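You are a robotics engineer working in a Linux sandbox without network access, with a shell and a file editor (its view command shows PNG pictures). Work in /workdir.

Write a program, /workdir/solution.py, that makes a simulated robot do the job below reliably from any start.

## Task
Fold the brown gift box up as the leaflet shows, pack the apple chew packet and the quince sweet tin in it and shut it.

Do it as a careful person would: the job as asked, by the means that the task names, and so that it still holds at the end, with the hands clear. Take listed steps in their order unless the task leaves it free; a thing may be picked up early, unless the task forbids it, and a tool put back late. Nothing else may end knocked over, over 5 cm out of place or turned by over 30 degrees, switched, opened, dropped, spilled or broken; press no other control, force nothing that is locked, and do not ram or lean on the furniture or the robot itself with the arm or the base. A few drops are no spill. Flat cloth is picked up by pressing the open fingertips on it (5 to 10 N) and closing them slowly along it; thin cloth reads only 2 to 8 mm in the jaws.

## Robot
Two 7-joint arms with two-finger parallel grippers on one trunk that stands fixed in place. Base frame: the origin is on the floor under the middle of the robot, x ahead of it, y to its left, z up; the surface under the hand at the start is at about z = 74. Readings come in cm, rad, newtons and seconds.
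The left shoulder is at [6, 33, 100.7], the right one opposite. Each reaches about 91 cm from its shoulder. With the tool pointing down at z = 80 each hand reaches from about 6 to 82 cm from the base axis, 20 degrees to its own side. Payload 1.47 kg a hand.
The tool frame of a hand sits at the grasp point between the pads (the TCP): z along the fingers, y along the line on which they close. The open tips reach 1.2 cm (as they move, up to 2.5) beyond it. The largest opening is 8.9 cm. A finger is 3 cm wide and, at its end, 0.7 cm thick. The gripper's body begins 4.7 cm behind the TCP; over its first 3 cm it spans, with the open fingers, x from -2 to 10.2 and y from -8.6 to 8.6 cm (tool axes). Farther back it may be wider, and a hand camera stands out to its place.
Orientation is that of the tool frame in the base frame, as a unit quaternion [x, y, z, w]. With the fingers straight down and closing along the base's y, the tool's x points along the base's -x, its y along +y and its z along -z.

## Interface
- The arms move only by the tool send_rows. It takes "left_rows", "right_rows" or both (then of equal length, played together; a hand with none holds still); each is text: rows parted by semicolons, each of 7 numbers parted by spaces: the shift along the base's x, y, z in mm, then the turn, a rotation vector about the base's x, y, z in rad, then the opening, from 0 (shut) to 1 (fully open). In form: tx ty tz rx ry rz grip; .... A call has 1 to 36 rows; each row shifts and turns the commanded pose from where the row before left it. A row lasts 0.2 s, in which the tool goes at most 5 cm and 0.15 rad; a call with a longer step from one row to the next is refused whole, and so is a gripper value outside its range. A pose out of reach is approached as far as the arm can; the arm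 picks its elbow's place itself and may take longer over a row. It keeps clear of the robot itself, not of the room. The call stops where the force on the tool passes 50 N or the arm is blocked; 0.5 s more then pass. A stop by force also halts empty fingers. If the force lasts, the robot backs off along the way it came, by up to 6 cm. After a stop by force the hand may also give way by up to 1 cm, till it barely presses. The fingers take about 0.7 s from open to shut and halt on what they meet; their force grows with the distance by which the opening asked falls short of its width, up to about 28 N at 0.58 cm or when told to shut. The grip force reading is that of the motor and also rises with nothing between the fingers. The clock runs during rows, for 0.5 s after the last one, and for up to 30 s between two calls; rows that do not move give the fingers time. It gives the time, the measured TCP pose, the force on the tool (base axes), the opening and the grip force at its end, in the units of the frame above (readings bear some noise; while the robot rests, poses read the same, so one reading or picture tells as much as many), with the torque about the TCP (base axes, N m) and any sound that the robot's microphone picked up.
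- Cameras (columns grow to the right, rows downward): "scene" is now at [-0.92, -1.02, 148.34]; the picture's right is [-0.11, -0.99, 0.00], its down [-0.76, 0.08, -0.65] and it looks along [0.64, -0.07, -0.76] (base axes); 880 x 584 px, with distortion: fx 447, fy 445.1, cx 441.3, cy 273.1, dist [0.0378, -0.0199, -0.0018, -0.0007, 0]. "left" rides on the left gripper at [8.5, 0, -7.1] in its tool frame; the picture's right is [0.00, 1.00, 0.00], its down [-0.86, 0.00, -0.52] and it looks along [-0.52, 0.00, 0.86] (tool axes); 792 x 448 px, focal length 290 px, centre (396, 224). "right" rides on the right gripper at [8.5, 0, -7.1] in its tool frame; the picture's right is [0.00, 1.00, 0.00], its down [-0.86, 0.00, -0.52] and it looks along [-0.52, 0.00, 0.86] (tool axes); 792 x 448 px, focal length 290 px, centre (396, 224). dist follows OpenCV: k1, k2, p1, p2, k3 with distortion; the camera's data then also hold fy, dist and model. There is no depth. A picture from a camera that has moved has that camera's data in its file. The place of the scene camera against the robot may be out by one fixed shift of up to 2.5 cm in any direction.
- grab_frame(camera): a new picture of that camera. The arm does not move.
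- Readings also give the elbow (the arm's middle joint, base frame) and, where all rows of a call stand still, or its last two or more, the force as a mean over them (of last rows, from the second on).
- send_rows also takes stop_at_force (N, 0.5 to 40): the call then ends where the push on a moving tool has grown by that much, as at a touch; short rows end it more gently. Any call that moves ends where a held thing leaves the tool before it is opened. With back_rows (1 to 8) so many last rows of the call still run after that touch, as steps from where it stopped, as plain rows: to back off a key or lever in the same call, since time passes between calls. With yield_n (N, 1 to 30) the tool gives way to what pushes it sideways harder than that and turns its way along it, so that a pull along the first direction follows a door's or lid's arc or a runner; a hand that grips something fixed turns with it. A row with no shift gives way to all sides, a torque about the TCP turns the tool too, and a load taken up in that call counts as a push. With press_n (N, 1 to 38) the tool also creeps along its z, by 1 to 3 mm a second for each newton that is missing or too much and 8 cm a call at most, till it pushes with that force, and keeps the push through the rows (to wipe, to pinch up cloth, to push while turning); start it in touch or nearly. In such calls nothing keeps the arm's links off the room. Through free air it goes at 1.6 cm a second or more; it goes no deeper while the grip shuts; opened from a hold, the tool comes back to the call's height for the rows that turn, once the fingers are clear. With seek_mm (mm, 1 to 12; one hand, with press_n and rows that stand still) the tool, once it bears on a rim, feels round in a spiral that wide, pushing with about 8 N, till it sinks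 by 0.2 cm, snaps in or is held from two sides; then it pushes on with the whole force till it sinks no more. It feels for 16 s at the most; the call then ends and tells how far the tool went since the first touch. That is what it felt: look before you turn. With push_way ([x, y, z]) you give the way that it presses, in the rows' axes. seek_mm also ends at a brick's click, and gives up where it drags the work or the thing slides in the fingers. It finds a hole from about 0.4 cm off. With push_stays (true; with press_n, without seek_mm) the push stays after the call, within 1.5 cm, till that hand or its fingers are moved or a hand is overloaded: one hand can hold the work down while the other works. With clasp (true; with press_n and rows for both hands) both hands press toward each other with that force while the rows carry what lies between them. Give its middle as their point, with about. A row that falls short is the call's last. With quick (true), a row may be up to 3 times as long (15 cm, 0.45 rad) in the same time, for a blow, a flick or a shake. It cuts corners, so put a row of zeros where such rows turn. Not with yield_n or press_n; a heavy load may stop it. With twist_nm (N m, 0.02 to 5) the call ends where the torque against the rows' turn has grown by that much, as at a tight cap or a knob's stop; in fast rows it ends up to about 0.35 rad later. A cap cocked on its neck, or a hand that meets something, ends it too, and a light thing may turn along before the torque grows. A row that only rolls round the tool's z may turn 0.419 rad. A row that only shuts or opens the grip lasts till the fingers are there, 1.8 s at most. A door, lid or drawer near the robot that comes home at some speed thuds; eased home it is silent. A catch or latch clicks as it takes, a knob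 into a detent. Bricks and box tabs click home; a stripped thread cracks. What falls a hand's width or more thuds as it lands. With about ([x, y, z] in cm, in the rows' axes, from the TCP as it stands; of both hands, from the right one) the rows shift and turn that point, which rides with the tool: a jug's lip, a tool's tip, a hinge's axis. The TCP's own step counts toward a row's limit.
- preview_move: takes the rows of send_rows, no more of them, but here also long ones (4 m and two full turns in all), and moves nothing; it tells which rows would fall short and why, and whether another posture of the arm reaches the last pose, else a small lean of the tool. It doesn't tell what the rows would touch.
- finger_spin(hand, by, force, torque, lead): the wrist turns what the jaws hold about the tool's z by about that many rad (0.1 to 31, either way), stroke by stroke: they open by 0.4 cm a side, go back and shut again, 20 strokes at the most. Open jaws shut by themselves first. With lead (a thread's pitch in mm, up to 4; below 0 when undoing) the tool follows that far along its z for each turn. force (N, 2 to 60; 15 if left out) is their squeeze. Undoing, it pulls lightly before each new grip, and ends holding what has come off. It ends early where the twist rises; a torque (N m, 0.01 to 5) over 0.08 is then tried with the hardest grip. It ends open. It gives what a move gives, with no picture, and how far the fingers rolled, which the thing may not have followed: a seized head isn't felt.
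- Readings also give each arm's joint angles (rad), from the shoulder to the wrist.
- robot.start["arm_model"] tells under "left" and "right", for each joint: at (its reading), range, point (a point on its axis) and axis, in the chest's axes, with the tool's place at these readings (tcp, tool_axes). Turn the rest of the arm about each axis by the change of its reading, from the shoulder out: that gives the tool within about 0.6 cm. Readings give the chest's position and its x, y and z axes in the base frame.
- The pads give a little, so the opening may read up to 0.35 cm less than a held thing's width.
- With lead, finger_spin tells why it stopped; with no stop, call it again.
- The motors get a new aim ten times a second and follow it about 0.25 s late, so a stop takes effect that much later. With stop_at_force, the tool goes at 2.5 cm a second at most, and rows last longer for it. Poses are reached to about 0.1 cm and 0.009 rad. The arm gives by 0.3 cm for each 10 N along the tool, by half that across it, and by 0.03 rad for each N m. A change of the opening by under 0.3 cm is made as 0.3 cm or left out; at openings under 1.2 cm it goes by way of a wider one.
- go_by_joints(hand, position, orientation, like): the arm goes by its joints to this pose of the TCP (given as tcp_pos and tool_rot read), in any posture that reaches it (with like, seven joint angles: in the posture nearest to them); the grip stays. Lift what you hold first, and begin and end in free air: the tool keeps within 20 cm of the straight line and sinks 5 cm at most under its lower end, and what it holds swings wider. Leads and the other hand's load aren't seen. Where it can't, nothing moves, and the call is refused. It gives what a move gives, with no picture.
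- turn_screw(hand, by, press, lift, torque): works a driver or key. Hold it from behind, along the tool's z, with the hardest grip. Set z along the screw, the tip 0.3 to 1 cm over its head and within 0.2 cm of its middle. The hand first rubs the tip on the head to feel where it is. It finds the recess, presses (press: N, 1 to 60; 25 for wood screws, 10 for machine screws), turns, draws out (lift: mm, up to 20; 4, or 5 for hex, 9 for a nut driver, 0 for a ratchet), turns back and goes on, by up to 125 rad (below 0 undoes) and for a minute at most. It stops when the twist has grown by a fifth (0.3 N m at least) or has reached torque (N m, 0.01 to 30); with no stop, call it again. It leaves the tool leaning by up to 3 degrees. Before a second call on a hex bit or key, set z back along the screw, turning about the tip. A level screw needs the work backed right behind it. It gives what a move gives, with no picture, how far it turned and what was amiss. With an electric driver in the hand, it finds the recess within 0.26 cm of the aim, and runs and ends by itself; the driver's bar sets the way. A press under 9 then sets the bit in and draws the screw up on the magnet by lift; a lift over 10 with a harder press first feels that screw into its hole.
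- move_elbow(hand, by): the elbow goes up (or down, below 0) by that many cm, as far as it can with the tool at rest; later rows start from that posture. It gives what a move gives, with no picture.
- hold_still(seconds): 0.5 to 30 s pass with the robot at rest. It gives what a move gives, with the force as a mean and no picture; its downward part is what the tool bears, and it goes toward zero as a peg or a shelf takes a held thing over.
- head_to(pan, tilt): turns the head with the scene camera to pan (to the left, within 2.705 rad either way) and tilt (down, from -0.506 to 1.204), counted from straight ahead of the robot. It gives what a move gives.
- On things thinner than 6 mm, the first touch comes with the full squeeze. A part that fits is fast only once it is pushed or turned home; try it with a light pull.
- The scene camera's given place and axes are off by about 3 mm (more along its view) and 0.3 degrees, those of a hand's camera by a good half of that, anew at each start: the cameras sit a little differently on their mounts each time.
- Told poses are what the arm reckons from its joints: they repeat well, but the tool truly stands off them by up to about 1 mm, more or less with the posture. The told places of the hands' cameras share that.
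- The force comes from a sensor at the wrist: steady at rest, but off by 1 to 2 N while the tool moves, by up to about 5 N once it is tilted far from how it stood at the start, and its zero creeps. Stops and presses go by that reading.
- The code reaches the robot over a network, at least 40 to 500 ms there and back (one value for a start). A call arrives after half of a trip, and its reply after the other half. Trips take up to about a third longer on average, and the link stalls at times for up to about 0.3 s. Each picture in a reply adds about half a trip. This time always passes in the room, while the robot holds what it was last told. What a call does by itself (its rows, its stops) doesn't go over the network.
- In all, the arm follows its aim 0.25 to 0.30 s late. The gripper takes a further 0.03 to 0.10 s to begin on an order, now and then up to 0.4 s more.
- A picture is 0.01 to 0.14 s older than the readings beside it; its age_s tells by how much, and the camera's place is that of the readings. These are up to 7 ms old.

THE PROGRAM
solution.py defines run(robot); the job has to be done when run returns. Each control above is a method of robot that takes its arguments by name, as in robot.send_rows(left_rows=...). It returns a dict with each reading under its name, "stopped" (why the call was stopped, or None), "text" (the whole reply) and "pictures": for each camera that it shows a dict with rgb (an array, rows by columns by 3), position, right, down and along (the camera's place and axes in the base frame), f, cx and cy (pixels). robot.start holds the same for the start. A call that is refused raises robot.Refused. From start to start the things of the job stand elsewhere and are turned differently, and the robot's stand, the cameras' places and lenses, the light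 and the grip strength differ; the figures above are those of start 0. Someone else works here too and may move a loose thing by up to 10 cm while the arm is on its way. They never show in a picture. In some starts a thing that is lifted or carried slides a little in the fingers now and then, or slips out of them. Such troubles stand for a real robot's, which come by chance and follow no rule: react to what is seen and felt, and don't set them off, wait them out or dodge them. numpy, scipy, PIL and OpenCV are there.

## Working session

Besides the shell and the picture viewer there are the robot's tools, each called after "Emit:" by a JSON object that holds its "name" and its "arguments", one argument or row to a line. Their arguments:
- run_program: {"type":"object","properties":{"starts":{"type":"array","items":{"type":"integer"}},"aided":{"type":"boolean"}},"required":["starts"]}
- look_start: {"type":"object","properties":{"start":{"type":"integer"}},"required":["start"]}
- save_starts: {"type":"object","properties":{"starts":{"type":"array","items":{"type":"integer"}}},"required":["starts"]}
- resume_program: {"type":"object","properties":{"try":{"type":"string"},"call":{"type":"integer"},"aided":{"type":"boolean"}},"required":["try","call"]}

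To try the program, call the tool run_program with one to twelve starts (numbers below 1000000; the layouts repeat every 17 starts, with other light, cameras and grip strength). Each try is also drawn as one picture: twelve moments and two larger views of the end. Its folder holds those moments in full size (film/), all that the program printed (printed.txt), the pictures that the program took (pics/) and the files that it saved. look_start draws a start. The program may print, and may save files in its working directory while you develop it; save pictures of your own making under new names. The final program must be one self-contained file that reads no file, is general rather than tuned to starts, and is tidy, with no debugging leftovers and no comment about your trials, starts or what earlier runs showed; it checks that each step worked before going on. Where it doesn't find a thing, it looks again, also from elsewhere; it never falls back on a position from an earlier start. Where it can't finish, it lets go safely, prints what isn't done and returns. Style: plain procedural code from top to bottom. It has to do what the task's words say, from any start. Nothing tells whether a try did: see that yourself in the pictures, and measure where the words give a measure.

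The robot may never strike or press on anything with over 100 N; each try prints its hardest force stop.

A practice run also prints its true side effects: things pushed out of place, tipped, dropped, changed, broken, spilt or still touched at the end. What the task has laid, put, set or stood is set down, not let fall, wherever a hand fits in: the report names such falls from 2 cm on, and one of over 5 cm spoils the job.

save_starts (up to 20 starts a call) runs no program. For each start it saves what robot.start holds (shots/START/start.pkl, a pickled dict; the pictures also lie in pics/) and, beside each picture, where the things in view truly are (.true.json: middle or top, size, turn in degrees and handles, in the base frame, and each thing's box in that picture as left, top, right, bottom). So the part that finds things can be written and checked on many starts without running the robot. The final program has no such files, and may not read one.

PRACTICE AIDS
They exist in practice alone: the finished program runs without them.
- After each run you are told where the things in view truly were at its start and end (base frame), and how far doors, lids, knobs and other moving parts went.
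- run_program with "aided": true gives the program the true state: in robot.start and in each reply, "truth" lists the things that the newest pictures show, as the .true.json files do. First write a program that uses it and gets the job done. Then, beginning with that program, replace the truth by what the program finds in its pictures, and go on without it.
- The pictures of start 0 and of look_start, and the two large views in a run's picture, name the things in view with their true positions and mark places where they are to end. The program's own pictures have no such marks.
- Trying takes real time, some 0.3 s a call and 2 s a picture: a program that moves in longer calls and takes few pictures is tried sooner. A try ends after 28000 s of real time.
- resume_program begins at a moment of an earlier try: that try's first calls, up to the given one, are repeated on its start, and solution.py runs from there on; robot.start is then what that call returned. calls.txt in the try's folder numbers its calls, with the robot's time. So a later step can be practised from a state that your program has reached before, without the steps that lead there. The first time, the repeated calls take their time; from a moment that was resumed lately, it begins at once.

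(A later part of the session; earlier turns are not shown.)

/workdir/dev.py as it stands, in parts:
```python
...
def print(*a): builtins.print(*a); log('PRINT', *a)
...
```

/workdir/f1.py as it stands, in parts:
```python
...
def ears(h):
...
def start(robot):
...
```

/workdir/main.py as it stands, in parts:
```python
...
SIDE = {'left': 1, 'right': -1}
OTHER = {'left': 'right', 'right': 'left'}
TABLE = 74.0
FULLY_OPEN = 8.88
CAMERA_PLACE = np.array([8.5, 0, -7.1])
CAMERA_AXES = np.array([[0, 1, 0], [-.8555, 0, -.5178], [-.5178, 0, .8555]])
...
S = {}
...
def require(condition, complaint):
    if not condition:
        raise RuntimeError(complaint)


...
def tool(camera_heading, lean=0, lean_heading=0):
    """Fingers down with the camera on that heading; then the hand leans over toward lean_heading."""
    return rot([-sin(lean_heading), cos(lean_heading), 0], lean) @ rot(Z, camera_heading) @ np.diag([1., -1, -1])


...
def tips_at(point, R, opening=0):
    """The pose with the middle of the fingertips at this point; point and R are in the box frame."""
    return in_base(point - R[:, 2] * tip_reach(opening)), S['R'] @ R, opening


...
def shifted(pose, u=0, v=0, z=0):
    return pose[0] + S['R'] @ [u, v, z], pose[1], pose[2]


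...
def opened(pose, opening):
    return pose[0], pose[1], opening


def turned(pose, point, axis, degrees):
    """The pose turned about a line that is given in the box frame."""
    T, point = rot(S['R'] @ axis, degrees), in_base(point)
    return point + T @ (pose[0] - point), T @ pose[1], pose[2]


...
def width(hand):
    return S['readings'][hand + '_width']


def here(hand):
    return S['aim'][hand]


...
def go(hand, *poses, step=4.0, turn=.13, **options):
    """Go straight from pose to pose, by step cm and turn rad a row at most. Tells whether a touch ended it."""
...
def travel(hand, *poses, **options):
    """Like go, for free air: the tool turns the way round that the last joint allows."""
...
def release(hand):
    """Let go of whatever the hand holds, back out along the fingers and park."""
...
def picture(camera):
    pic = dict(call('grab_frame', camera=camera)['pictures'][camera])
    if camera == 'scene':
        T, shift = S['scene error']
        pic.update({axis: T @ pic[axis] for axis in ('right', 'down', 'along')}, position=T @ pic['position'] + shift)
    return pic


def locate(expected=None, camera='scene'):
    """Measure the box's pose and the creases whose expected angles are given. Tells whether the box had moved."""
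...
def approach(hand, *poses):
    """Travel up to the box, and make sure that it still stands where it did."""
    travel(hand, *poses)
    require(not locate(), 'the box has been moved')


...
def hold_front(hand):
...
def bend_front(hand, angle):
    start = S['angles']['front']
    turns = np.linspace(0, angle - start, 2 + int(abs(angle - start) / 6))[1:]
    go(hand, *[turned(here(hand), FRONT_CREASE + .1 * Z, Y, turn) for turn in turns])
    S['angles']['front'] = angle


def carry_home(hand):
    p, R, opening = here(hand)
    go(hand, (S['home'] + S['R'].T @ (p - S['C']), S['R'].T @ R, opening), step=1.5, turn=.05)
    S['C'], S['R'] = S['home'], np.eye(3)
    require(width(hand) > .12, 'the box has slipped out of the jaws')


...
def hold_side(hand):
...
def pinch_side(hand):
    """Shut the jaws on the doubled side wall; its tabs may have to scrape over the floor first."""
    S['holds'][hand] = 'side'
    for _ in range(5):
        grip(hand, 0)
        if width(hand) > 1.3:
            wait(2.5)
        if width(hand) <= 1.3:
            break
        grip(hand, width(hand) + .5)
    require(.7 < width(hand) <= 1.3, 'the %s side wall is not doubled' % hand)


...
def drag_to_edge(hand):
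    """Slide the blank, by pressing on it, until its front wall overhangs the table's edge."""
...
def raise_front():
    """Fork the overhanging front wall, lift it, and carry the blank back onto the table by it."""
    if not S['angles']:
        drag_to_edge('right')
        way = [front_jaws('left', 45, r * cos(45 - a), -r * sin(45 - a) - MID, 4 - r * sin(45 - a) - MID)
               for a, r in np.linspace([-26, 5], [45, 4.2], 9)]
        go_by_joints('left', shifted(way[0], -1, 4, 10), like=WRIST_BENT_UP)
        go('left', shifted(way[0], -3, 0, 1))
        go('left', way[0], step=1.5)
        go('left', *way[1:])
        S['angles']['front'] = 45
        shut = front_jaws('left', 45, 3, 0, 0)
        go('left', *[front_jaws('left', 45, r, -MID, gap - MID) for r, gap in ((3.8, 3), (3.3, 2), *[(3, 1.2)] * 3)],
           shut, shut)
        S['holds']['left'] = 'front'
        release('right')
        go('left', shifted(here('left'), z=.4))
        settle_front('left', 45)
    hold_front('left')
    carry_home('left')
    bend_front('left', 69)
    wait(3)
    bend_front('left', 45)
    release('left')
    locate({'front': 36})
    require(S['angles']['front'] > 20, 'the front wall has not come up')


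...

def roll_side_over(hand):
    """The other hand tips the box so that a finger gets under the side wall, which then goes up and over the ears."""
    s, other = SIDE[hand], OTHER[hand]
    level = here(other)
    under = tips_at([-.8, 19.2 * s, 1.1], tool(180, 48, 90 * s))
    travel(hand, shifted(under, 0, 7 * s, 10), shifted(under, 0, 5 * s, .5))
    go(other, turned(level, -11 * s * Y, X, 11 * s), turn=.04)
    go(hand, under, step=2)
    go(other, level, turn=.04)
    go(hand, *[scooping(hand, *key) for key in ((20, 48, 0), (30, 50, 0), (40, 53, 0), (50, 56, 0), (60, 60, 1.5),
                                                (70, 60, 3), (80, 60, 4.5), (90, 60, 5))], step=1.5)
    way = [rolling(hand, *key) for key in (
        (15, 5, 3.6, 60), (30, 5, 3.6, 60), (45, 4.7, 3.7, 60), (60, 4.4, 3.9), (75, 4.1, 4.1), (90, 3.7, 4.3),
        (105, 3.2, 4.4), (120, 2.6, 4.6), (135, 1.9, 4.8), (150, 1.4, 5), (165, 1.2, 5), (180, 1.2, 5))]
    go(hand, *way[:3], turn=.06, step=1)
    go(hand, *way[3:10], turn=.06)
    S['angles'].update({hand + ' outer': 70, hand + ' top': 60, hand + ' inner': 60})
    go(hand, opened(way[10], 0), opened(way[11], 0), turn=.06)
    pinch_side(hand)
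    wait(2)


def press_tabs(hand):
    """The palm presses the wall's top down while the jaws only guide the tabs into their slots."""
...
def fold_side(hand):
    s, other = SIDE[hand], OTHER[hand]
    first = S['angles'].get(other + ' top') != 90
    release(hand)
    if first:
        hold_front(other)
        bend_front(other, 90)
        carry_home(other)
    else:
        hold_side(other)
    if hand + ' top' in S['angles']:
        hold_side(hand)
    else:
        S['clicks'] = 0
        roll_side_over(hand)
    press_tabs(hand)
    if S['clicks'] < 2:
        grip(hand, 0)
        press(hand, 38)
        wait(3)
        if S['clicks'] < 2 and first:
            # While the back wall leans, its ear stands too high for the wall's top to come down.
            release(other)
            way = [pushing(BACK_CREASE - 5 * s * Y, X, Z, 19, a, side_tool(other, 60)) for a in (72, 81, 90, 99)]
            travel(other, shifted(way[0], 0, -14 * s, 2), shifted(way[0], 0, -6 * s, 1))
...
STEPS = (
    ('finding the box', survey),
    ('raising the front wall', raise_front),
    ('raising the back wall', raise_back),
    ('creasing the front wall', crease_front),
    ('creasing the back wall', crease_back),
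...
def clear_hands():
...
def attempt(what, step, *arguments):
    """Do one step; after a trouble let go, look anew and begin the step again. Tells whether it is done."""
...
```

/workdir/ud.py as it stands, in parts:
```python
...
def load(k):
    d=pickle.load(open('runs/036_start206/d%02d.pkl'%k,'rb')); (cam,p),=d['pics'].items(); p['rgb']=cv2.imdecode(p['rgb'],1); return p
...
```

```bash
cd /workdir && for d in runs/029_* runs/030_* runs/031_* runs/040_*; do [ -f $d/log.txt ] || continue; echo "$d: $(grep -A1 'travel<roll_side_over' $d/log.txt | grep ' roll_side_over<' | sed 's/ q\[[^]]*\]//; s/.*roll_side_over<fold_side//' | cut -c1-88 | tr '\n' '#')"; done; python - <<'E'
import pickle,glob,json
for f in sorted(glob.glob('shots/*/start.pkl'))[:1]:
    s=pickle.load(open(f,'rb')); print([k for k in s])
E
grep -n -i "mass\|density" rep.py | head
```

```text
runs/029_start101:  l p[48.5  5.7 80.6] F[1. 0. 1.] w0.27 g25 | 53.9,0.2,0 t11 f=88 lfe=82 lo=8 lbe=80 b=78# r p[55.2 -9.6 80.1] F[-0. -0. -1.] w0.97 g28 | 53.9,-0.2,0 t11 rt=91 ri=90 ro=90 rbe=90#
runs/029_start105:  l p[48.6  5.8 80.4] F[ 0. -1.  1.] w0.26 g25 | 53.9,0.0,0 t11 lfe=81 f=88 lo=8 lbe=80 b# r p[55.3 -9.6 80.1] F[-0.  0. -1.] w0.96 g28 | 54.1,-0.3,0 t10 rt=93 ro=90 ri=88 rbe=90#
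runs/029_start108: 
runs/029_start112:  l p[48.6  5.7 80.7] F[ 0. -0.  0.] w0.27 g25 | 54.0,0.1,0 t11 f=88 lfe=83 lbe=82 lo=8 b# r p[55.4 -9.5 80. ] F[ 0. -1. -1.] w0.97 g28 | 54.2,-0.2,0 t11 rt=93 ro=90 ri=88 rbe=90#
runs/030_start103:  l p[48.6  5.7 80.5] F[1. 1. 0.] w0.28 g25 | 53.9,0.3,0 t11 f=88 lfe=83 lo=8 lbe=82 b=78# r p[55.3 -9.5 80.1] F[-0. -0. -0.] w0.95 g28 | 54.0,-0.1,0 t11 rt=93 ro=90 ri=88 rbe=90#
runs/030_start106:  l p[48.6  5.8 80.5] F[ 0. -0.  0.] w0.29 g26 | 54.1,0.4,0 t11 f=88 lfe=84 lo=9 lbe=82 b# r p[55.2 -9.5 80. ] F[-0. -0. -0.] w0.96 g28 | 54.0,-0.1,0 t11 rt=93 ro=90 ri=88 rbe=90#
runs/030_start108:  l p[48.7  5.7 80.6] F[-1.  0. -0.] w0.27 g25 | 54.0,0.2,0 t11 f=88 lfe=82 lo=9 lbe=82 b# r p[55.3 -9.6 80. ] F[-0. -0. -1.] w0.97 g28 | 54.2,-0.3,0 t11 rt=90 ri=91 ro=90 rbe=90#
runs/030_start112:  l p[48.6  5.7 80.8] F[ 0. -0.  0.] w0.27 g25 | 54.0,0.2,0 t11 f=88 lfe=83 lbe=82 lo=8 b# r p[55.2 -9.5 80.1] F[ 0. -1. -1.] w0.97 g28 | 54.0,-0.2,0 t11 rt=93 ro=90 ri=88 rbe=90#
runs/031_start204:  l p[48.6  5.7 80.4] F[ 0. -1.  1.] w0.29 g25 | # r p[55.3 -9.6 80. ] F[ 0. -0. -1.] w0.95 g28 | #
runs/031_start206:  l p[48.5  5.7 80.4] F[0. 1. 0.] w0.29 g26 | # r p[55.2 -9.5 80.1] F[ 1. -0.  0.] w0.96 g28 | #
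runs/031_start209:  l p[48.6  5.8 80.5] F[-1.  1.  1.] w0.28 g26 | # r p[55.3 -9.5 80. ] F[-0.  0. -0.] w0.95 g28 | #
runs/031_start211:  l p[48.6  5.8 80.6] F[0. 0. 0.] w0.29 g26 | # r p[55.3 -9.6 80. ] F[-0.  0. -1.] w0.95 g28 | #
runs/031_start212:  l p[48.6  5.7 80.6] F[-0.  0.  0.] w0.28 g26 | # r p[55.3 -9.6 80.1] F[ 0.  1. -0.] w0.95 g28 | #
runs/031_start213:  l p[48.5  5.7 80.6] F[-1. -1.  1.] w0.29 g25 | # r p[55.3 -9.5 80. ] F[-0.  0. -0.] w0.96 g28 | #
runs/031_start215:  l p[48.6  5.7 80.5] F[-1. -1.  0.] w0.28 g25 | # r p[55.2 -9.5 79.9] F[ 2.  0. -2.] w0.97 g28 | #
runs/031_start216:  l p[48.6  5.6 80.6] F[-1. -0.  0.] w0.28 g25 | # r p[55.3 -9.6 80. ] F[ 0. -0.  0.] w0.96 g28 | #
runs/040_start318:  l p[48.6  5.7 80.6] F[ 0.  0. -0.] w0.32 g20 | 53.9,0.5,0 t6 lfe=82 f=84 lbe=81 b=78 rf#
runs/040_start401:  l p[48.6  5.6 80.6] F[-0.  0.  0.] w0.27 g22 | 54.0,0.1,0 t11 lfe=81 f=88 lo=8 lbe=80 b# r p[55.3 -9.5 80.1] F[ 0. -1. -0.] w0.95 g24 | 54.1,-0.1,0 t11 rt=93 ro=90 ri=88 rbe=90#
runs/040_start404:  l p[48.6  5.7 80.6] F[-1.  3.  2.] w0.27 g25 | 54.0,0.3,0 t11 f=88 lfe=82 lo=9 lbe=83 b# r p[55.2 -9.5 80. ] F[ 0. -0. -1.] w0.97 g28 | 53.8,-0.1,0 t11 rt=89 ri=92 ro=90 rbe=90#
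['stopped', 'text', 'clock', 'left_tcp_pos', 'left_tool_rot', 'left_force', 'left_moment', 'left_width', 'left_grip_force', 'left_joint angles', 'left_elbow', 'right_tcp_pos', 'right_tool_rot', 'right_force', 'right_moment', 'right_width', 'right_grip_force', 'right_joint angles', 'right_elbow', 'chest position', 'chest axes', 'head pan, tilt', 'pictures', 'arm_model']
47:                x += G(f'{nm}#{i}', [(u - pv[0], v - pv[1], z) for u, v in p for z in (-T / 2, T / 2)], (200, 165, 110) if 'inner' not in nm and 'ear' not in nm else (215, 140, 90) if 'ear' in nm else (190, 180, 100), f'density="220" friction="{mut}"' + (f' solref="{earsoft} 1" solimp=".9 .95 .001"' if 'ear' in nm else ''))
54:            w += f'<body name="{nm}" pos="{t["centre"][0]/100} {t["centre"][1]/100} .749" euler="0 0 {t["yaw"]}"><freejoint/>' + G(nm, boxp(-a, a, -c, c, -h, h), col, 'mass=".05" friction=".5"') + '</body>'
56:            ex = f'priority="1" friction="{mu}" contype="{2<<hi}" conaffinity="{1|(4>>hi)}" mass="0.01"'
58:            w += f'<body name="{h}" gravcomp="1" pos="{p[0]} {p[1]} {p[2]}" quat="{q[0]} {q[1]} {q[2]} {q[3]}"><joint name="{h}" type="free"/><inertial pos="0 0 0" mass="1" diaginertia=".005 .005 .005"/>'
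```

```bash
cd /workdir && cat ex_drop.py | head -70; cat mk.py; cat dd.sh; ls runs/040_start318 | tr '\n' ' '
```

```text
# ---- experiment
CALL = %CALL%; DROPS = %DROPS%; FIRST = %FIRST%
STATE = pickle.loads(%STATE%)
def item_line():
    return ' '.join('%s u%.1f v%.1f z%.1f yaw%d tilt%d' % (a['name'][:5], *(np.array(a['centre']) - S['C']), a['yaw'], a['tilt']) for a in D['seen'].values() if a['name'] in ITEMS) + ' box ' + tline([D['seen']['brown gift box']])
_set = carry_over_wall
def carry_over_wall(hand, name):
    if not DROPS.get(name[:5]): return _set(hand, name)
    out = DROPS[name[:5]].pop(0); squeeze = here(hand)[2]
    travel(hand, over_box(hand, 1, 3, squeeze, 22))
    keys = [(.5, 17.5, 7.8), (-2, 11.5, 7.8), (-2, 3.5, 7.8), (.4, 0, 7.5)]
    P = lambda k, o: over_box(hand, k[0], k[2], o, k[1])
    way = [P(k, squeeze) for k in keys if k[1] > out] + [P((np.interp(out, [0, 3.5, 11.5, 17.5], [.4, -2, -2, .5]), out, 7.8), squeeze)] + [opened(P(k, squeeze), squeeze + 1.2) for k in keys if k[1] < out]
    S['lifted over'][name] = hand
    go(hand, *way, step=2.5)
    go(hand, opened(over_box(hand, .4, 7.5, squeeze), squeeze))
    try: check_held(hand, name)
    finally:
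        picture('scene'); log('DROP', out, item_line())
def run(robot):
    S.clear(); S.update(STATE); S.update(robot=robot, readings=dict(robot.start)); S['lifted over'] = {}; S['taken anew'] = set()
    for step in STEPS[FIRST:%LAST%]:
        if not any(attempt(*step) for _ in range(3) if DROPS.get(step[2][:5]) is not None): print('FAILED'); break
        picture('scene'); log('AFTER', item_line())

_rim = clear_rim
def clear_rim(hand, name):
    _rim(hand, name); picture('scene'); log('RIM', item_line())
_search = search_item
def search_item(name):
    try: return _search(name)
    except RuntimeError:
        D['miss'] = D.get('miss', 0) + 1
        if D['miss'] > 3: raise SystemExit
        raise
import sys
run,call,first,last,drops=sys.argv[1:6]
t=open('ex_drop.py').read().replace('%CALL%',call).replace('%FIRST%',first).replace('%LAST%',last).replace('%DROPS%',drops).replace('%STATE%',repr(open('runs/%s/s%s.pkl'%(run,call),'rb').read()))
open('solution.py','w').write(open('main.py').read()+open('dev.py').read()+t)
grep -E "^(DROP|RIM|AFTER|REACH)|PRINT.*(found|go into|seen|moved|way|stopped|lid)|grip<clear_rim" runs/$1/log.txt | sed -E 's/ q\[[^]]*\]//; s/ [a-zP]+=-?[0-9]+//g; s/quinc u[12][0-9].{0,4}v[34].{0,22}tilt0//; s/.*grip<clear_rim.* w/   w/' | cut -c1-150 | head -50
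calls.txt d01.pkl d02.pkl d03.pkl d04.pkl d05.pkl d06.pkl d07.pkl d08.pkl d09.pkl d10.pkl d11.pkl d12.pkl d13.pkl d14.pkl d15.pkl d16.pkl d17.pkl d18.pkl d19.pkl d20.pkl d21.pkl d22.pkl d23.pkl d24.pkl d25.pkl d26.pkl d27.pkl d28.pkl d29.pkl d30.pkl d31.pkl d32.pkl d33.pkl d34.pkl d35.pkl d36.pkl d37.pkl d38.pkl d39.pkl d40.pkl d41.pkl film film.png log.txt pics printed.txt s0.pkl s106.pkl s127.pkl s13.pkl s50.pkl s69.pkl s85.pkl s94.pkl solution.py 
```

```bash
cd /workdir && for r in 040_start401 040_start404; do echo $r; awk '/STEP folding the left side wall/{f=1} /STEP folding the right wing/{f=0} f' runs/$r/log.txt | sed 's/ q\[[^]]*\]//; s/<fold_side//; s/<roll_side_over//' | sed -E 's/ (rt|ri|ro|rbe|rfe|rw|lw|l|P)=-?[0-9]+//g' | cut -c1-170 | sed -n 8,30p; done; for d in runs/030_* runs/031_* runs/040_*; do echo -n "$d: "; awk '/STEP folding the right side wall/{f=1} /STEP folding the right wing/{f=0} f' $d/log.txt | grep -B1 HEARD | grep -v '^--' | sed -E 's/^\. ([0-9]+) [0-9]+s ([a-z_<]*) ([lr]).*F\[ *[^ ]+ +[^ ]+ +([^ ]+)\].*/\3:\2 F\4/; s/HEARD [0-9]+//; s/<fold_side//; s/press<//' | tr '\n' ' '; echo; done
```

```text
040_start401
. 175 429s roll_side_over l p[53.1  7.5 78.2] F[-1.  0.  2.] w3.50 g1 | 54.1,0.1,0 li=49 lo=90 lt=99 lfe=90 lbe=90 f=89
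STOP 175 roll_side_over stopped in row 18 (left hand): the held thing left the tool; the comma
. 176 430s roll_side_over l p[53.2  7.5 78.2] F[-2.  0.  2.] w3.50 g2 | 54.1,0.1,0 li=48 lo=90 lt=99 lfe=90 lbe=90 f=89
. 177 431s roll_side_over l p[53.2  7.7 78.4] F[-2. -2.  9.] w2.55 g23 | 54.2,0.1,0 li=68 lo=90 lt=93 lfe=90 lbe=90 f=89
. 178 432s grip<pinch_side l p[53.3  7.7 78.4] F[-2. -2. 10.] w2.55 g23 | 54.2,0.1,0 li=69 lo=90 lt=92 lfe=90 lbe=90 f=89
. 180 438s grip<pinch_side l p[53.4  7.8 78.6] F[-0.  0.  0.] w2.96 g0 | 54.1,0.1,0 li=100 lo=90 lt=79 lfe=90 lbe=90 f=89
REACH 180 grip<pinch_side row 1 (row 1: the arm can't take that pose from this posture; short by 0.0 cm and 0.07 rad)
. 181 440s grip<pinch_side l p[53.6  8.1 78.6] F[-0.  6.  3.] w0.95 g25 | 54.2,-0.2,0 li=101 lo=90 lt=80 lfe=90 lbe=90
HEARD 181 click, click
. 183 444s press_tabs l p[53.2  7.8 77.8] F[0. 2. 1.] w2.09 g1 | 54.1,0.0,0 li=99 lo=90 lfe=90 lt=80 lbe=90 f=89
. 184 446s press_tabs l p[55.1  8.3 78.6] F[-0.  1.  0.] w2.05 g0 | 54.1,0.1,0 li=99 lo=90 lt=80 lbe=90 lfe=90
. 185 449s press_tabs l p[55.   8.7 78.5] F[-1.  1.  0.] w0.95 g1 | 54.1,0.2,0 li=99 lo=90 lt=82 lbe=90 lfe=90
STOP 185 press_tabs stopped in row 2 (left hand): the held thing left the tool; the comman
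. 186 450s press_tabs l p[55.3  8.6 79. ] F[-2.  3. -1.] w0.99 g2 | 54.3,0.2,-1 li=99 lo=90 lt=82 lbe=90 lfe=90
. 187 451s press<press_tabs l p[55.3  8.5 78.5] F[-5.  6. 13.] w0.99 g2 | 54.2,0.1,-1 li=98 lo=90 lt=83 lbe=90 lfe=90
. 188 453s press<press_tabs l p[55.3  8.4 78.3] F[-8. 10. 24.] w0.99 g2 | 54.2,0.1,-1 li=90 lo=90 lt=90 lbe=90 lfe=90
. 190 456s grip<release r p[55.2 -8.3 79.7] F[ 1. -1.  0.] w2.36 g0 | 54.2,0.0,-1 li=90 lo=90 lt=90 lbe=90 lfe=90
. 191 459s release r p[50.4 -8.3 86.1] F[ 0. -1. -0.] w2.36 g0 | 54.2,0.0,-1 li=89 lo=90 lt=91 lbe=90 lfe=90 b=89
. 192 463s travel<park<release r p[ 48.  -29.7  98.2] F[-0. -0. -0.] w2.36 g0 | 54.2,0.0,-1 li=89 lo=90 lt=91 lbe=90 lfe=90 b=89 f=89
. 193 465s go_by_joints<park<release r p[ 48. -30.  98.] F[-0. -0.  0.] w2.36 g0 | 54.2,0.0,-1 li=88 lo=90 lt=92 lbe=90 lfe=90 b=89 f=89
. 194 466s grip l p[55.4  8.2 78.3] F[-5.  7. 24.] w2.13 g0 | 54.2,-0.1,-2 li=88 lo=90 lt=92 lbe=90 lfe=90 b=89 f=89
. 195 468s travel<unload l p[55.3  8.5 79.5] F[-1.  1. -0.] w2.13 g0 | 54.0,0.0,-1 lt=91 lo=90 li=88 lbe=90 lfe=90 b=89 f=89
. 196 469s fold_side l p[55.3  8.5 79.6] F[-1.  1. -0.] w2.13 g0 | 54.0,0.0,-1 lt=91 lo=90 li=88 lbe=90 lfe=90 b=89 f=89
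040_start404
. 182 394s roll_side_over l p[53.2  7.6 78.3] F[-0.  1.  4.] w3.53 g2 | 53.8,0.1,0 li=48 lo=90 lt=99 lfe=90 lbe=90 f=89
. 183 395s roll_side_over l p[53.3  8.2 78. ] F[-1.  4.  5.] w1.91 g27 | 53.9,0.1,0 li=89 lo=89 lt=80 lfe=89 lbe=89 f=89
STOP 183 roll_side_over stopped in row 3 (left hand): the held thing left the tool; the comman
. 184 396s roll_side_over l p[53.3  8.2 77.9] F[0. 6. 9.] w1.20 g28 | 53.9,-0.2,0 li=100 lo=90 lt=80 lfe=90 lbe=90 b=88
HEARD 184 click, click
. 185 397s grip<pinch_side l p[53.3  8.2 77.9] F[-0.  6.  8.] w1.20 g27 | 53.9,-0.2,0 li=100 lo=90 lt=81 lfe=90 lbe=90 b=88
. 187 400s press_tabs l p[53.2  7.9 77.5] F[1. 4. 2.] w2.35 g2 | 53.9,0.0,0 li=98 lo=90 lfe=90 lt=81 lbe=90 f=89
. 188 403s press_tabs l p[55.1  7.8 79.1] F[ 0.  3. -0.] w2.31 g1 | 54.1,0.1,-1 lt=81 li=98 lo=90 lbe=90 lfe=90
. 189 404s press_tabs l p[55.1  8.4 78.9] F[0. 3. 2.] w1.01 g3 | 54.1,0.0,-1 lt=82 li=98 lo=90 lbe=90 lfe=90
. 190 405s press<press_tabs l p[55.2  8.4 78.5] F[0. 4. 7.] w1.01 g3 | 54.1,0.0,-1 li=98 lo=90 lt=82 lbe=90 lfe=90
. 191 406s press<press_tabs l p[55.2  8.4 78.3] F[-4.  8. 23.] w1.01 g4 | 54.1,0.0,-1 li=90 lo=90 lt=89 lbe=90 lfe=90
. 193 409s grip<release r p[55.2 -8.2 79.7] F[ 0.  0. -0.] w2.35 g0 | 54.1,-0.1,-1 li=90 lo=90 lt=90 lbe=90 lfe=90
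STOP 193 grip<release stopped in row 1 (left hand): the held thing left the tool; the comman
. 194 410s grip<release r p[55.4 -8.4 79.6] F[-0.  0. -0.] w2.35 g0 | 54.1,-0.1,-1 li=90 lo=90 lt=90 lbe=90 lfe=90
. 195 412s release r p[50.4 -8.6 85.9] F[-0. -0. -1.] w2.35 g0 | 54.1,-0.1,-1 li=90 lo=90 lt=90 lbe=90 lfe=90 b=89
. 196 415s travel<park<release r p[ 47.9 -29.9  98.1] F[ 0. -0. -1.] w2.35 g0 | 54.1,-0.1,-1 li=90 lo=90 lt=91 lbe=90 lfe=90 b=89 f=89
. 197 418s go_by_joints<park<release r p[ 48. -30.  98.] F[-0. -0. -0.] w2.35 g0 | 54.1,-0.2,-2 li=87 lo=90 lt=93 lbe=90 lfe=90 b=89 f=89
. 198 418s grip l p[55.3  8.2 78.2] F[ 0.  5. 24.] w2.08 g0 | 54.1,-0.2,-2 li=87 lo=90 lt=93 lbe=90 lfe=90 b=89 f=89
. 199 420s travel<unload l p[55.1  8.2 79.6] F[2. 0. 0.] w2.08 g0 | 53.9,-0.2,-1 lt=92 li=87 lo=90 lbe=90 lfe=90 b=89 f=89
. 200 421s fold_side l p[55.3  8.5 79.7] F[2. 0. 0.] w2.08 g0 | 53.9,-0.2,-1 lt=92 lo=90 li=87 lbe=90 lfe=90 b=89 f=89
. 201 422s grip<pinch_side l p[55.3  8.5 79.7] F[2. 0. 0.] w0.97 g28 | 54.0,0.0,0 lt=92 li=88 lo=90 lbe=90 lfe=90 b=89 f=89
runs/030_start103: r:press_tabs F38.  click, click l:press_tabs F4.  click, click 
runs/030_start106: r:press_tabs F38.  click, click l:press_tabs F3.  click, click 
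runs/030_start108: l:release F-0.  click, click l:press_tabs F3.  click, click 
runs/030_start112: r:press_tabs F38.  click, click l:press_tabs F3.  click, click 
runs/031_start204: r:press F38.  click, click l:press_tabs F-0.  click, click 
runs/031_start206: l:travel F0.  click, click l:press_tabs F4.  click, click 
runs/031_start209: r:press F36.  click, click l:press_tabs F2.  click, click 
runs/031_start211: r:press_tabs F37.  click, click l:press_tabs F2.  click, click 
runs/031_start212: r:press F38.  click, click l:press_tabs F6.  click, click 
runs/031_start213: r:press F38.  click, click l:grip<pinch_side<roll_side_over F3.  click, click 
runs/031_start215: r:press_tabs F37.  click, click l:press_tabs F2.  click, click 
runs/031_start216: r:press_tabs F36.  click, click l:press_tabs F1.  click, click 
runs/040_start318: 
runs/040_start401: r:press_tabs F16.  click, click l:grip<pinch_side<roll_side_over F3.  click, click 
runs/040_start404: r:press F37.  click, click l:roll_side_over F9.  click, click 
```

```bash
cd /workdir && python - <<'E'
s=open('main.py').read()
def rep(a,b):
    global s
    assert s.count(a)==1,(s.count(a),a)
    s=s.replace(a,b)
rep('''    """Travel up to the box, and make sure that it still stands where it did."""
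    travel(hand, *poses)
    require(not locate(), 'the box has been moved')
''','''    """Travel up to the box; unless the other hand has it fast, make sure that it still stands where it did."""
    travel(hand, *poses)
    require(S['holds'].get(OTHER[hand]) in ('front', 'side') or not locate(), 'the box has been moved')
''')
rep('''    if not S['angles']:
        drag_to_edge('right')
''','''    if not S['angles']:
        if np.linalg.norm(S['C'][:2] - RIGHT_SHOULDER) > 64:
            drag_to_edge('left')
            release('left')
        drag_to_edge('right')
''')
rep('''TABLE = 74.0
''','''TABLE = 74.0
RIGHT_SHOULDER = np.array([6, -33])
''')
rep('''def roll_side_over(hand):
    """The other hand tips the box so that a finger gets under the side wall, which then goes up and over the ears."""
    s, other = SIDE[hand], OTHER[hand]
    level = here(other)
    under = tips_at([-.8, 19.2 * s, 1.1], tool(180, 48, 90 * s))
    travel(hand, shifted(under, 0, 7 * s, 10), shifted(under, 0, 5 * s, .5))
    go(other, turned(level, -11 * s * Y, X, 11 * s), turn=.04)
    go(hand, under, step=2)
    go(other, level, turn=.04)
    go(hand, *[scooping''','''def reach_under_side(hand, pivot, angle):
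    """The other hand tips the box about its far side, so that a finger gets under the flat side wall."""
    s, other = SIDE[hand], OTHER[hand]
    level = here(other)
    under = tips_at([-.8, 19.2 * s, 1.1], tool(180, 48, 90 * s))
    travel(hand, shifted(under, 0, 7 * s, 10), shifted(under, 0, 5 * s, .5))
    go(other, turned(level, -pivot * s * Y, X, angle * s), turn=.04)
    go(hand, under, step=2)
    go(other, level, turn=.04)
    require(width(other) > .12, 'the box has slipped out of the jaws')


def roll_side_over(hand):
    """Scoop the side wall up, roll it over the ears and pinch it together."""
    go(hand, *[scooping''')
rep('''    S['angles'].update({hand + ' outer': 70, hand + ' top': 60, hand + ' inner': 60})
    go(hand, opened(way[10], 0), opened(way[11], 0), turn=.06)
    pinch_side(hand)
''','''    S['holds'][hand], S['clicks'] = 'side', 0
    go(hand, opened(way[10], 0), opened(way[11], 0), turn=.06)
    require(width(hand) > .7, 'the %s side wall has not come up' % hand)
    S['angles'].update({hand + ' outer': 70, hand + ' top': 60, hand + ' inner': 60})
    pinch_side(hand)
''')
rep('''    first = S['angles'].get(other + ' top') != 90
    release(hand)
    if first:
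        hold_front(other)
        bend_front(other, 90)
        carry_home(other)
    else:
        hold_side(other)
    if hand + ' top' in S['angles']:
        hold_side(hand)
    else:
        S['clicks'] = 0
        roll_side_over(hand)
    press_tabs(hand)
''','''    first, flat = S['angles'].get(other + ' top') != 90, hand + ' top' not in S['angles']
    release(hand)
    if first:
        hold_front(other)
        carry_home(other)
        if flat:
            # The front wall is still slack here: sprung upright, it would twist in the jaws as the box tips.
            reach_under_side(hand, 20, 8.5)
        bend_front(other, 90)
    else:
        hold_side(other)
        if flat:
            reach_under_side(hand, 11, 11)
    (roll_side_over if flat else hold_side)(hand)
    press_tabs(hand)
''')
# clicks are counted from before the roll
rep('''    S['holds'][hand], S['clicks'] = 'side', 0
''','''    S['holds'][hand] = 'side'
''')
rep('''    """Scoop the side wall up, roll it over the ears and pinch it together."""
''','''    """Scoop the side wall up, roll it over the ears and pinch it together."""
    S['clicks'] = 0
''')
open('main.py','w').write(s)
E
cat > ex_res.py <<'E'

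# ---- experiment
STATE = pickle.loads(%STATE%)
%EXTRA%
def run(robot):
    S.clear(); S.update(STATE); S.update(robot=robot, readings=dict(robot.start))
    for step in STEPS[%FIRST%:%LAST%]:
        if not attempt(*step): print('FAILED'); break
    clear_hands(); picture('scene')
E
cat > mk2.py <<'E'
import sys
run,call,first,last=sys.argv[1:5]
extra=open(sys.argv[5]).read() if len(sys.argv)>5 else ''
t=open('ex_res.py').read().replace('%FIRST%',first).replace('%LAST%',last).replace('%EXTRA%',extra).replace('%STATE%',repr(open('runs/%s/s%s.pkl'%(run,call),'rb').read()))
open('solution.py','w').write(open('main.py').read()+open('dev.py').read()+t)
E
cat > x_old.py <<'E'
_under = reach_under_side
def reach_under_side(hand, pivot, angle):
    if not D.get('old'):
        D['old'] = 1; bend_front(OTHER[hand], 90); carry_home(OTHER[hand]); return _under(hand, 11, 11)
    return _under(hand, pivot, angle)
E
python mk2.py 040_start318 127 7 9 x_old.py
```

```text
(no output)
```

Emit:
{"name": "resume_program", "arguments": {
  "try": "040_start318",
  "call": 127,
  "aided": true
}}

```text
start 318: the program ran to its end; ended at 574 s after 125 calls; force stops 0; side effects: none; picture: runs/041_start318/film.png
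truly, at the start (base frame, cm): brown gift box middle [58.3, 9.1, 74.1], turned -90.0 degrees; apple chew packet middle [62.5, -31.8, 74.9], turned 147.0 degrees; brown gift box inside top [58.7, 9.2, 74.3], turned -90.0 degrees; quince sweet tin middle [68.5, 36.6, 74.9], turned 13.0 degrees; brown gift box right front ear middle [50.0, -1.8, 74.1], turned to -0.0 degrees (shut 90.0, open 0.0); brown gift box right inner wall middle [58.4, -9.5, 74.1], turned to 0.0 degrees (shut 90.0, open 0.0); brown gift box right wall top middle [58.4, -6.1, 74.1], turned to 0.0 degrees (shut 90.0, open 0.0); brown gift box right outer wall middle [58.4, -2.8, 74.1], turned to -0.0 degrees (shut 90.0, open 0.0); brown gift box left front ear middle [49.9, 19.9, 74.1], turned to -0.0 degrees (shut 90.0, open 0.0); brown gift box front wall middle [49.8, 9.1, 74.1], turned to 0.0 degrees (shut 90.0, open 0.0); brown gift box right back ear middle [66.7, -1.7, 74.1], turned to 0.0 degrees (shut 90.0, open 0.0); brown gift box left wall top middle [58.1, 24.4, 74.1], turned to 0.0 degrees (shut 90.0, open 0.0); brown gift box left outer wall middle [58.2, 21.0, 74.1], turned to -0.0 degrees (shut 90.0, open 0.0); brown gift box left inner wall middle [58.1, 27.8, 74.1], turned to 0.0 degrees (shut 90.0, open 0.0); brown gift box back wall middle [66.7, 9.2, 74.1], turned to -0.0 degrees (shut 90.0, open 0.0); brown gift box left back ear middle [66.5, 20.1, 74.1], turned to 0.0 degrees (shut 90.0, open 0.0)
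truly, at the end (base frame, cm): brown gift box middle [54.7, -0.1, 74.1], turned -91.0 degrees; apple chew packet middle [62.5, -31.8, 74.9], turned 147.0 degrees; brown gift box inside top [55.1, -0.1, 74.3], turned -91.0 degrees; quince sweet tin middle [68.5, 36.6, 74.9], turned 13.0 degrees; brown gift box right lid wing middle [59.7, -10.1, 85.5], turned to 10.3 degrees (shut 90.0, open 0.0); brown gift box left lid wing middle [60.3, 9.8, 85.5], turned to 0.4 degrees (shut 90.0, open 0.0); brown gift box right wall top middle [54.6, -8.6, 80.3], turned to 88.3 degrees (shut 90.0, open 0.0); brown gift box left wall top middle [54.8, 8.4, 80.3], turned to 89.0 degrees (shut 90.0, open 0.0); brown gift box right front ear middle [51.6, -8.6, 77.1], turned to 89.5 degrees (shut 90.0, open 0.0); brown gift box left front ear middle [51.8, 8.4, 77.1], turned to 89.5 degrees (shut 90.0, open 0.0); brown gift box right outer wall middle [54.6, -9.0, 77.2], turned to 89.5 degrees (shut 90.0, open 0.0); brown gift box left outer wall middle [54.8, 8.7, 77.2], turned to 89.5 degrees (shut 90.0, open 0.0); brown gift box right inner wall middle [54.6, -8.3, 77.3], turned to 91.1 degrees (shut 90.0, open 0.0); brown gift box left inner wall middle [54.8, 8.0, 77.3], turned to 90.3 degrees (shut 90.0, open 0.0); brown gift box right back ear middle [57.7, -8.7, 77.1], turned to 89.5 degrees (shut 90.0, open 0.0); brown gift box left back ear middle [57.9, 8.4, 77.1], turned to 89.5 degrees (shut 90.0, open 0.0)
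truly, parts that move: brown gift box right front ear turns from 90 (shut) to 0 (open) degrees: -0 at the start, -0 to 144.4 on the way, 89.5 at the end; brown gift box right inner wall turns from 90 (shut) to 0 (open) degrees: 0 at the start, -0.2 to 122.8 on the way, 91.1 at the end; brown gift box right wall top turns from 90 (shut) to 0 (open) degrees: 0 at the start, -0.4 to 94.6 on the way, 88.3 at the end; brown gift box right outer wall turns from 90 (shut) to 0 (open) degrees: -0 at the start, -2 to 90.5 on the way, 89.5 at the end; brown gift box left front ear turns from 90 (shut) to 0 (open) degrees: -0 at the start, -0 to 142.1 on the way, 89.5 at the end; brown gift box front wall turns from 90 (shut) to 0 (open) degrees: 0 at the start, 0 to 127.8 on the way, 89.4 at the end; brown gift box right back ear turns from 90 (shut) to 0 (open) degrees: 0 at the start, -18.5 to 143 on the way, 89.5 at the end; brown gift box left wall top turns from 90 (shut) to 0 (open) degrees: 0 at the start, -0.2 to 99.4 on the way, 89 at the end
While folding the right side wall: the right side wall has not come up.
```

```bash
cd /workdir && grep -E "reach_under|PRINT|HEARD|LOC|bend_front|roll_side|press" runs/041_start318/log.txt | grep -v STOP | sed 's/ q\[[^]]*\]//; s/<fold_side//; s/<roll_side_over//' | sed -E 's/ (rbe|rfe|rw|lw|lbe|lfe|l|P)=-?[0-9]+//g' | cut -c1-150
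```

```text
LOC d1 hold_front was 53.80,-0.23,-0.2 fit 53.74,-0.09,-0.2 q124 far q124 {'f': 71} | 54.0,-0.3,0
LOC d2 approach<hold_front was 53.77,-0.16,-0.2 fit 53.57,-0.02,0.4 q89 far q89 {} | 54.0,-0.3,0 f=70 b=81
. 17 353s bend_front<reach_under_side l p[48.6  4.5 79.5] F[0. 0. 0.] w0.28 g20 | 53.9,-0.4,0 f=89 b=80
. 18 354s carry_home<reach_under_side l p[48.5  4.5 79.5] F[ 0.  0. -0.] w0.28 g20 | 53.9,-0.3,0 f=89 b=80
. 19 360s travel<reach_under_side<reach_under_side r p[ 53.2 -26.   77.2] F[-0. -0. -0.] w0.00 g17 | 53.9,-0.3,0 f=89 b=79
. 20 362s reach_under_side<reach_under_side<fold_s l p[48.6  5.7 80.7] F[0. 1. 0.] w0.28 g20 | 54.0,0.5,0 t6 f=83 b=78
. 21 363s reach_under_side<reach_under_side<fold_s r p[ 53.1 -21.   76.7] F[-0. -1.  2.] w0.00 g17 | 54.0,0.5,0 t3 f=86 b=77
. 22 365s reach_under_side<reach_under_side<fold_s l p[48.8  4.4 79.8] F[0. 2. 3.] w0.28 g20 | 54.2,-0.5,0 f=90 b=77
. 23 366s bend_front l p[48.8  4.4 79.8] F[0. 1. 3.] w0.28 g20 | 54.1,-0.5,0 f=90 b=77
. 24 369s roll_side_over r p[ 53.2 -12.5  83.5] F[-0.  0. -0.] w4.99 g0 | 54.1,-0.5,0 f=89 b=77
. 25 371s roll_side_over r p[53.2 -9.3 82.2] F[-0. -0.  0.] w5.41 g0 | 54.1,-0.5,0 f=90 b=77
. 26 375s roll_side_over r p[53.2 -7.6 78.2] F[-0. -0.  0.] w3.45 g0 | 54.1,-0.4,0 f=90 b=77
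. 27 377s roll_side_over r p[53.4 -8.5 78. ] F[ 0. -8.  5.] w0.55 g22 | 54.1,-0.2,0 f=90 b=77
PRINT While folding the right side wall: the right side wall has not come up.
LOC d3 search_box<bring_home was 54.00,0.00,0.0 fit 54.06,0.52,-0.4 q93 far q93 {} | 54.1,0.4,0
LOC d4 hold_front was 54.06,0.52,-0.4 fit 54.06,0.46,-0.4 q93 far q93 {'f': 75} | 54.1,0.4,0
LOC d5 approach<hold_front was 54.06,0.49,-0.4 fit 53.86,0.57,0.2 q84 far q84 {} | 54.1,0.4,0 f=75 b=76
. 45 416s travel<reach_under_side<reach_under_side r p[ 53.2 -26.   77.2] F[-0.  0.  0.] w0.00 g19 | 53.9,-0.2,0 f=74 b=76
. 46 418s reach_under_side<reach_under_side<fold_s l p[47.2  5.5 81.5] F[0. 0. 0.] w0.28 g21 | 53.9,0.0,0 t11 f=68 lo=4 b=76
. 47 419s reach_under_side<reach_under_side<fold_s r p[ 53.2 -21.   76.7] F[-0. -0.  0.] w0.00 g18 | 53.9,0.0,0 t11 f=68 lo=4 b=76
. 48 421s reach_under_side<reach_under_side<fold_s l p[47.2  4.5 79.3] F[0. 1. 0.] w0.32 g20 | 53.9,-0.2,0 ri=6 f=74 rt=7 ro=13 b=76
. 49 422s bend_front l p[48.6  4.5 79.5] F[0. 2. 1.] w0.28 g21 | 53.9,-0.2,0 ri=7 f=89 rt=7 ro=13 b=76
. 50 425s roll_side_over r p[ 53.3 -12.5  83.6] F[-1. -1.  0.] w5.04 g0 | 53.9,-0.2,0 ri=6 rt=7 f=89 ro=86 b=76
. 51 427s roll_side_over r p[53.3 -9.4 82.4] F[-0. -5.  2.] w5.47 g1 | 54.0,0.0,0 rt=28 ri=13 f=89 ro=90 b=76
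. 52 432s roll_side_over r p[53.3 -7.5 78.5] F[-0. -2.  4.] w3.61 g2 | 54.0,-0.1,0 ri=92 ro=90 rt=56 f=90 b=76
. 53 434s roll_side_over r p[53.3 -8.4 78. ] F[-1. -6.  6.] w1.40 g18 | 54.0,0.0,0 ri=122 ro=90 rt=56 f=90 b=77
. 54 435s grip<pinch_side r p[53.3 -8.4 78. ] F[-2. -6.  7.] w1.31 g21 | 54.0,0.0,0 ri=123 ro=90 rt=56 f=90 b=77
. 57 442s press_tabs r p[53.3 -7.9 77.8] F[-0. -4.  3.] w2.53 g3 | 54.0,-0.1,0 ri=118 ro=90 rt=48 f=90 b=80
. 58 446s press_tabs r p[55.1 -7.8 79.3] F[-1. -2. -1.] w2.44 g2 | 54.3,0.0,1 t2 ri=113 rt=46 ro=90 f=87 b=80
. 59 447s press_tabs r p[55.2 -7.7 79.4] F[-2. -1. -1.] w2.44 g1 | 54.5,0.0,1 t2 ri=113 rt=46 ro=90 f=87 b=80
. 60 448s press_tabs r p[55.2 -8.5 79.2] F[-2.  1.  2.] w1.08 g7 | 54.4,0.0,1 t2 rt=55 ri=122 ro=90 f=87 b=80
. 61 450s press<press_tabs r p[55.2 -8.4 79.1] F[-6. -3. 12.] w0.92 g12 | 54.5,0.0,1 ri=121 rt=59 ro=90 f=87 b=80
. 62 451s press<press_tabs r p[55.1 -8.4 78.7] F[-1.  0.  2.] w1.03 g1 | 54.5,0.1,1 ri=119 ro=90 rt=59 f=88 b=80
. 63 452s press<press_tabs r p[55.2 -8.3 78.7] F[-3. -0.  6.] w0.92 g8 | 54.5,0.2,1 ri=120 ro=90 rt=60 f=89 b=80
. 64 454s press<press_tabs r p[55.3 -8.2 78.6] F[-11. -10.  38.] w0.97 g9 | 54.5,0.3,1 ri=117 ro=90 rt=63 f=88 b=81
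. 67 459s press r p[55.3 -8.1 78.4] F[-7. -6. 36.] w0.99 g20 | 54.6,0.4,2 ri=108 ro=90 rt=72 f=88 b=82
HEARD 69 click, click
. 75 476s press r p[55.5 -7.9 78.2] F[-4. -4. 37.] w0.99 g20 | 54.6,0.5,2 ri=89 ro=90 rt=92 b=91 f=88
. 78 482s press_tabs r p[55.5 -7.9 78.2] F[ -8. -12.  40.] w2.07 g0 | 54.8,0.5,2 ri=86 ro=90 rt=94 b=91 f=88
. 79 484s travel<unload<press_tabs r p[55.4 -7.9 78.9] F[-0. -0. -0.] w2.07 g0 | 54.7,0.5,1 rt=93 ri=86 ro=90 b=91 f=88
. 80 485s press_tabs r p[55.3 -8.  79.5] F[-0.  0. -0.] w2.07 g0 | 54.7,0.5,1 rt=93 ri=86 ro=90 b=91 f=88
. 81 487s press_tabs r p[55.3 -8.6 79.2] F[-0.  0. -0.] w0.97 g3 | 54.9,0.0,0 rt=91 ri=89 ro=90 b=91 f=88
. 82 488s press_tabs r p[55.3 -8.6 79.2] F[-1.  0.  2.] w0.97 g3 | 54.9,0.0,0 rt=91 ri=89 ro=90 b=91 f=88
. 83 489s press<press_tabs r p[55.3 -8.4 78.6] F[-0. -0.  4.] w0.97 g4 | 54.8,0.1,0 ri=89 ro=90 rt=91 b=91 f=88
. 84 490s press<press_tabs r p[55.3 -8.4 78.3] F[-5. -6. 26.] w0.97 g3 | 54.8,0.1,0 ri=89 ro=90 rt=91 b=91 f=88
. 93 509s travel<reach_under_side<reach_under_side l p[53.3 26.  77.3] F[-0.  0. -0.] w0.00 g18 | 54.8,0.0,0 rt=90 ri=91 ro=90 b=91 f=88
. 94 511s reach_under_side<reach_under_side<fold_s r p[55.3 -9.7 80. ] F[-0.  0. -1.] w0.97 g23 | 54.8,-0.3,0 t11 rt=90 ri=91 ro=90 b=91 f=88
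. 95 512s reach_under_side<reach_under_side<fold_s l p[53.2 21.  76.7] F[ 0. -0.  0.] w0.00 g18 | 54.8,-0.2,0 t11 rt=90 ri=91 ro=90 b=91 f=88
. 96 514s reach_under_side<reach_under_side<fold_s r p[55.3 -8.5 79.6] F[ 0. -0.  0.] w0.97 g22 | 54.8,0.0,0 rt=90 ri=91 ro=90 li=6 lt=7 lo=12 b=91 f=
. 97 518s roll_side_over l p[53.1 12.4 83.6] F[0. 1. 1.] w5.04 g0 | 54.7,-0.1,0 rt=90 ri=91 ro=90 li=7 lt=7 lo=85
. 98 520s roll_side_over l p[53.2  9.3 82.2] F[0. 3. 1.] w5.68 g1 | 54.7,-0.1,0 rt=90 lt=29 ri=91 ro=90 li=13 lo=90
. 99 524s roll_side_over l p[53.2  7.5 78.4] F[0. 2. 4.] w3.36 g2 | 54.8,-0.1,0 rt=90 li=49 lo=90 ri=91 ro=90 lt=99 f=88
. 100 526s roll_side_over l p[53.2  7.8 78.4] F[ 0. -3.  8.] w2.69 g22 | 54.8,0.0,0 rt=90 li=63 lo=90 ri=91 ro=90 lt=97 f=88
. 101 527s grip<pinch_side l p[53.2  7.8 78.4] F[ 0. -3.  8.] w2.69 g22 | 54.8,0.0,0 rt=90 li=64 lo=90 ri=91 ro=90 lt=96 f=88
. 103 532s grip<pinch_side l p[53.3  7.8 78.6] F[-0. -1. -0.] w3.15 g1 | 54.8,0.1,0 rt=90 li=76 ri=91 ro=90 lo=88 lt=80 f=88
REACH 103 grip<pinch_side row 1 (row 1: the arm can't take that pose from this posture; short by 0.0 cm and 0.07 rad)
. 104 533s grip<pinch_side l p[53.4  8.  78.8] F[-1.  4.  3.] w1.61 g22 | 54.9,-0.2,0 rt=90 li=98 lo=90 lt=73 ri=91 ro=90 f=88
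. 107 541s press_tabs l p[53.1  7.8 77.7] F[-0.  3.  0.] w2.12 g1 | 54.8,-0.2,0 rt=90 li=104 lo=90 ri=91 ro=90 lt=76 f=88
. 108 544s press_tabs l p[55.1  8.4 78.6] F[ 0. -0.  1.] w2.05 g0 | 54.8,0.0,0 rt=90 li=102 lo=90 lt=77 ri=91 ro=90
. 109 545s press_tabs l p[55.1  8.8 78.6] F[ 1. -3.  4.] w1.20 g0 | 54.8,0.1,0 rt=89 li=99 lo=90 lt=80 ri=91 ro=90
HEARD 109 click, click
. 110 547s press<press_tabs l p[55.1  8.7 78.5] F[-1. -1. 13.] w0.97 g3 | 54.8,0.1,0 rt=90 li=99 lo=90 lt=82 ri=91 ro=90
. 111 548s press<press_tabs l p[55.1  8.6 78.4] F[-4.  3. 24.] w0.97 g3 | 54.8,0.1,0 rt=89 li=92 lo=90 lt=89 ri=91 ro=90
```

```bash
cd /workdir && cat main.py dev.py > solution.py; awk 'length>120' main.py
```

```text
(no output)
```

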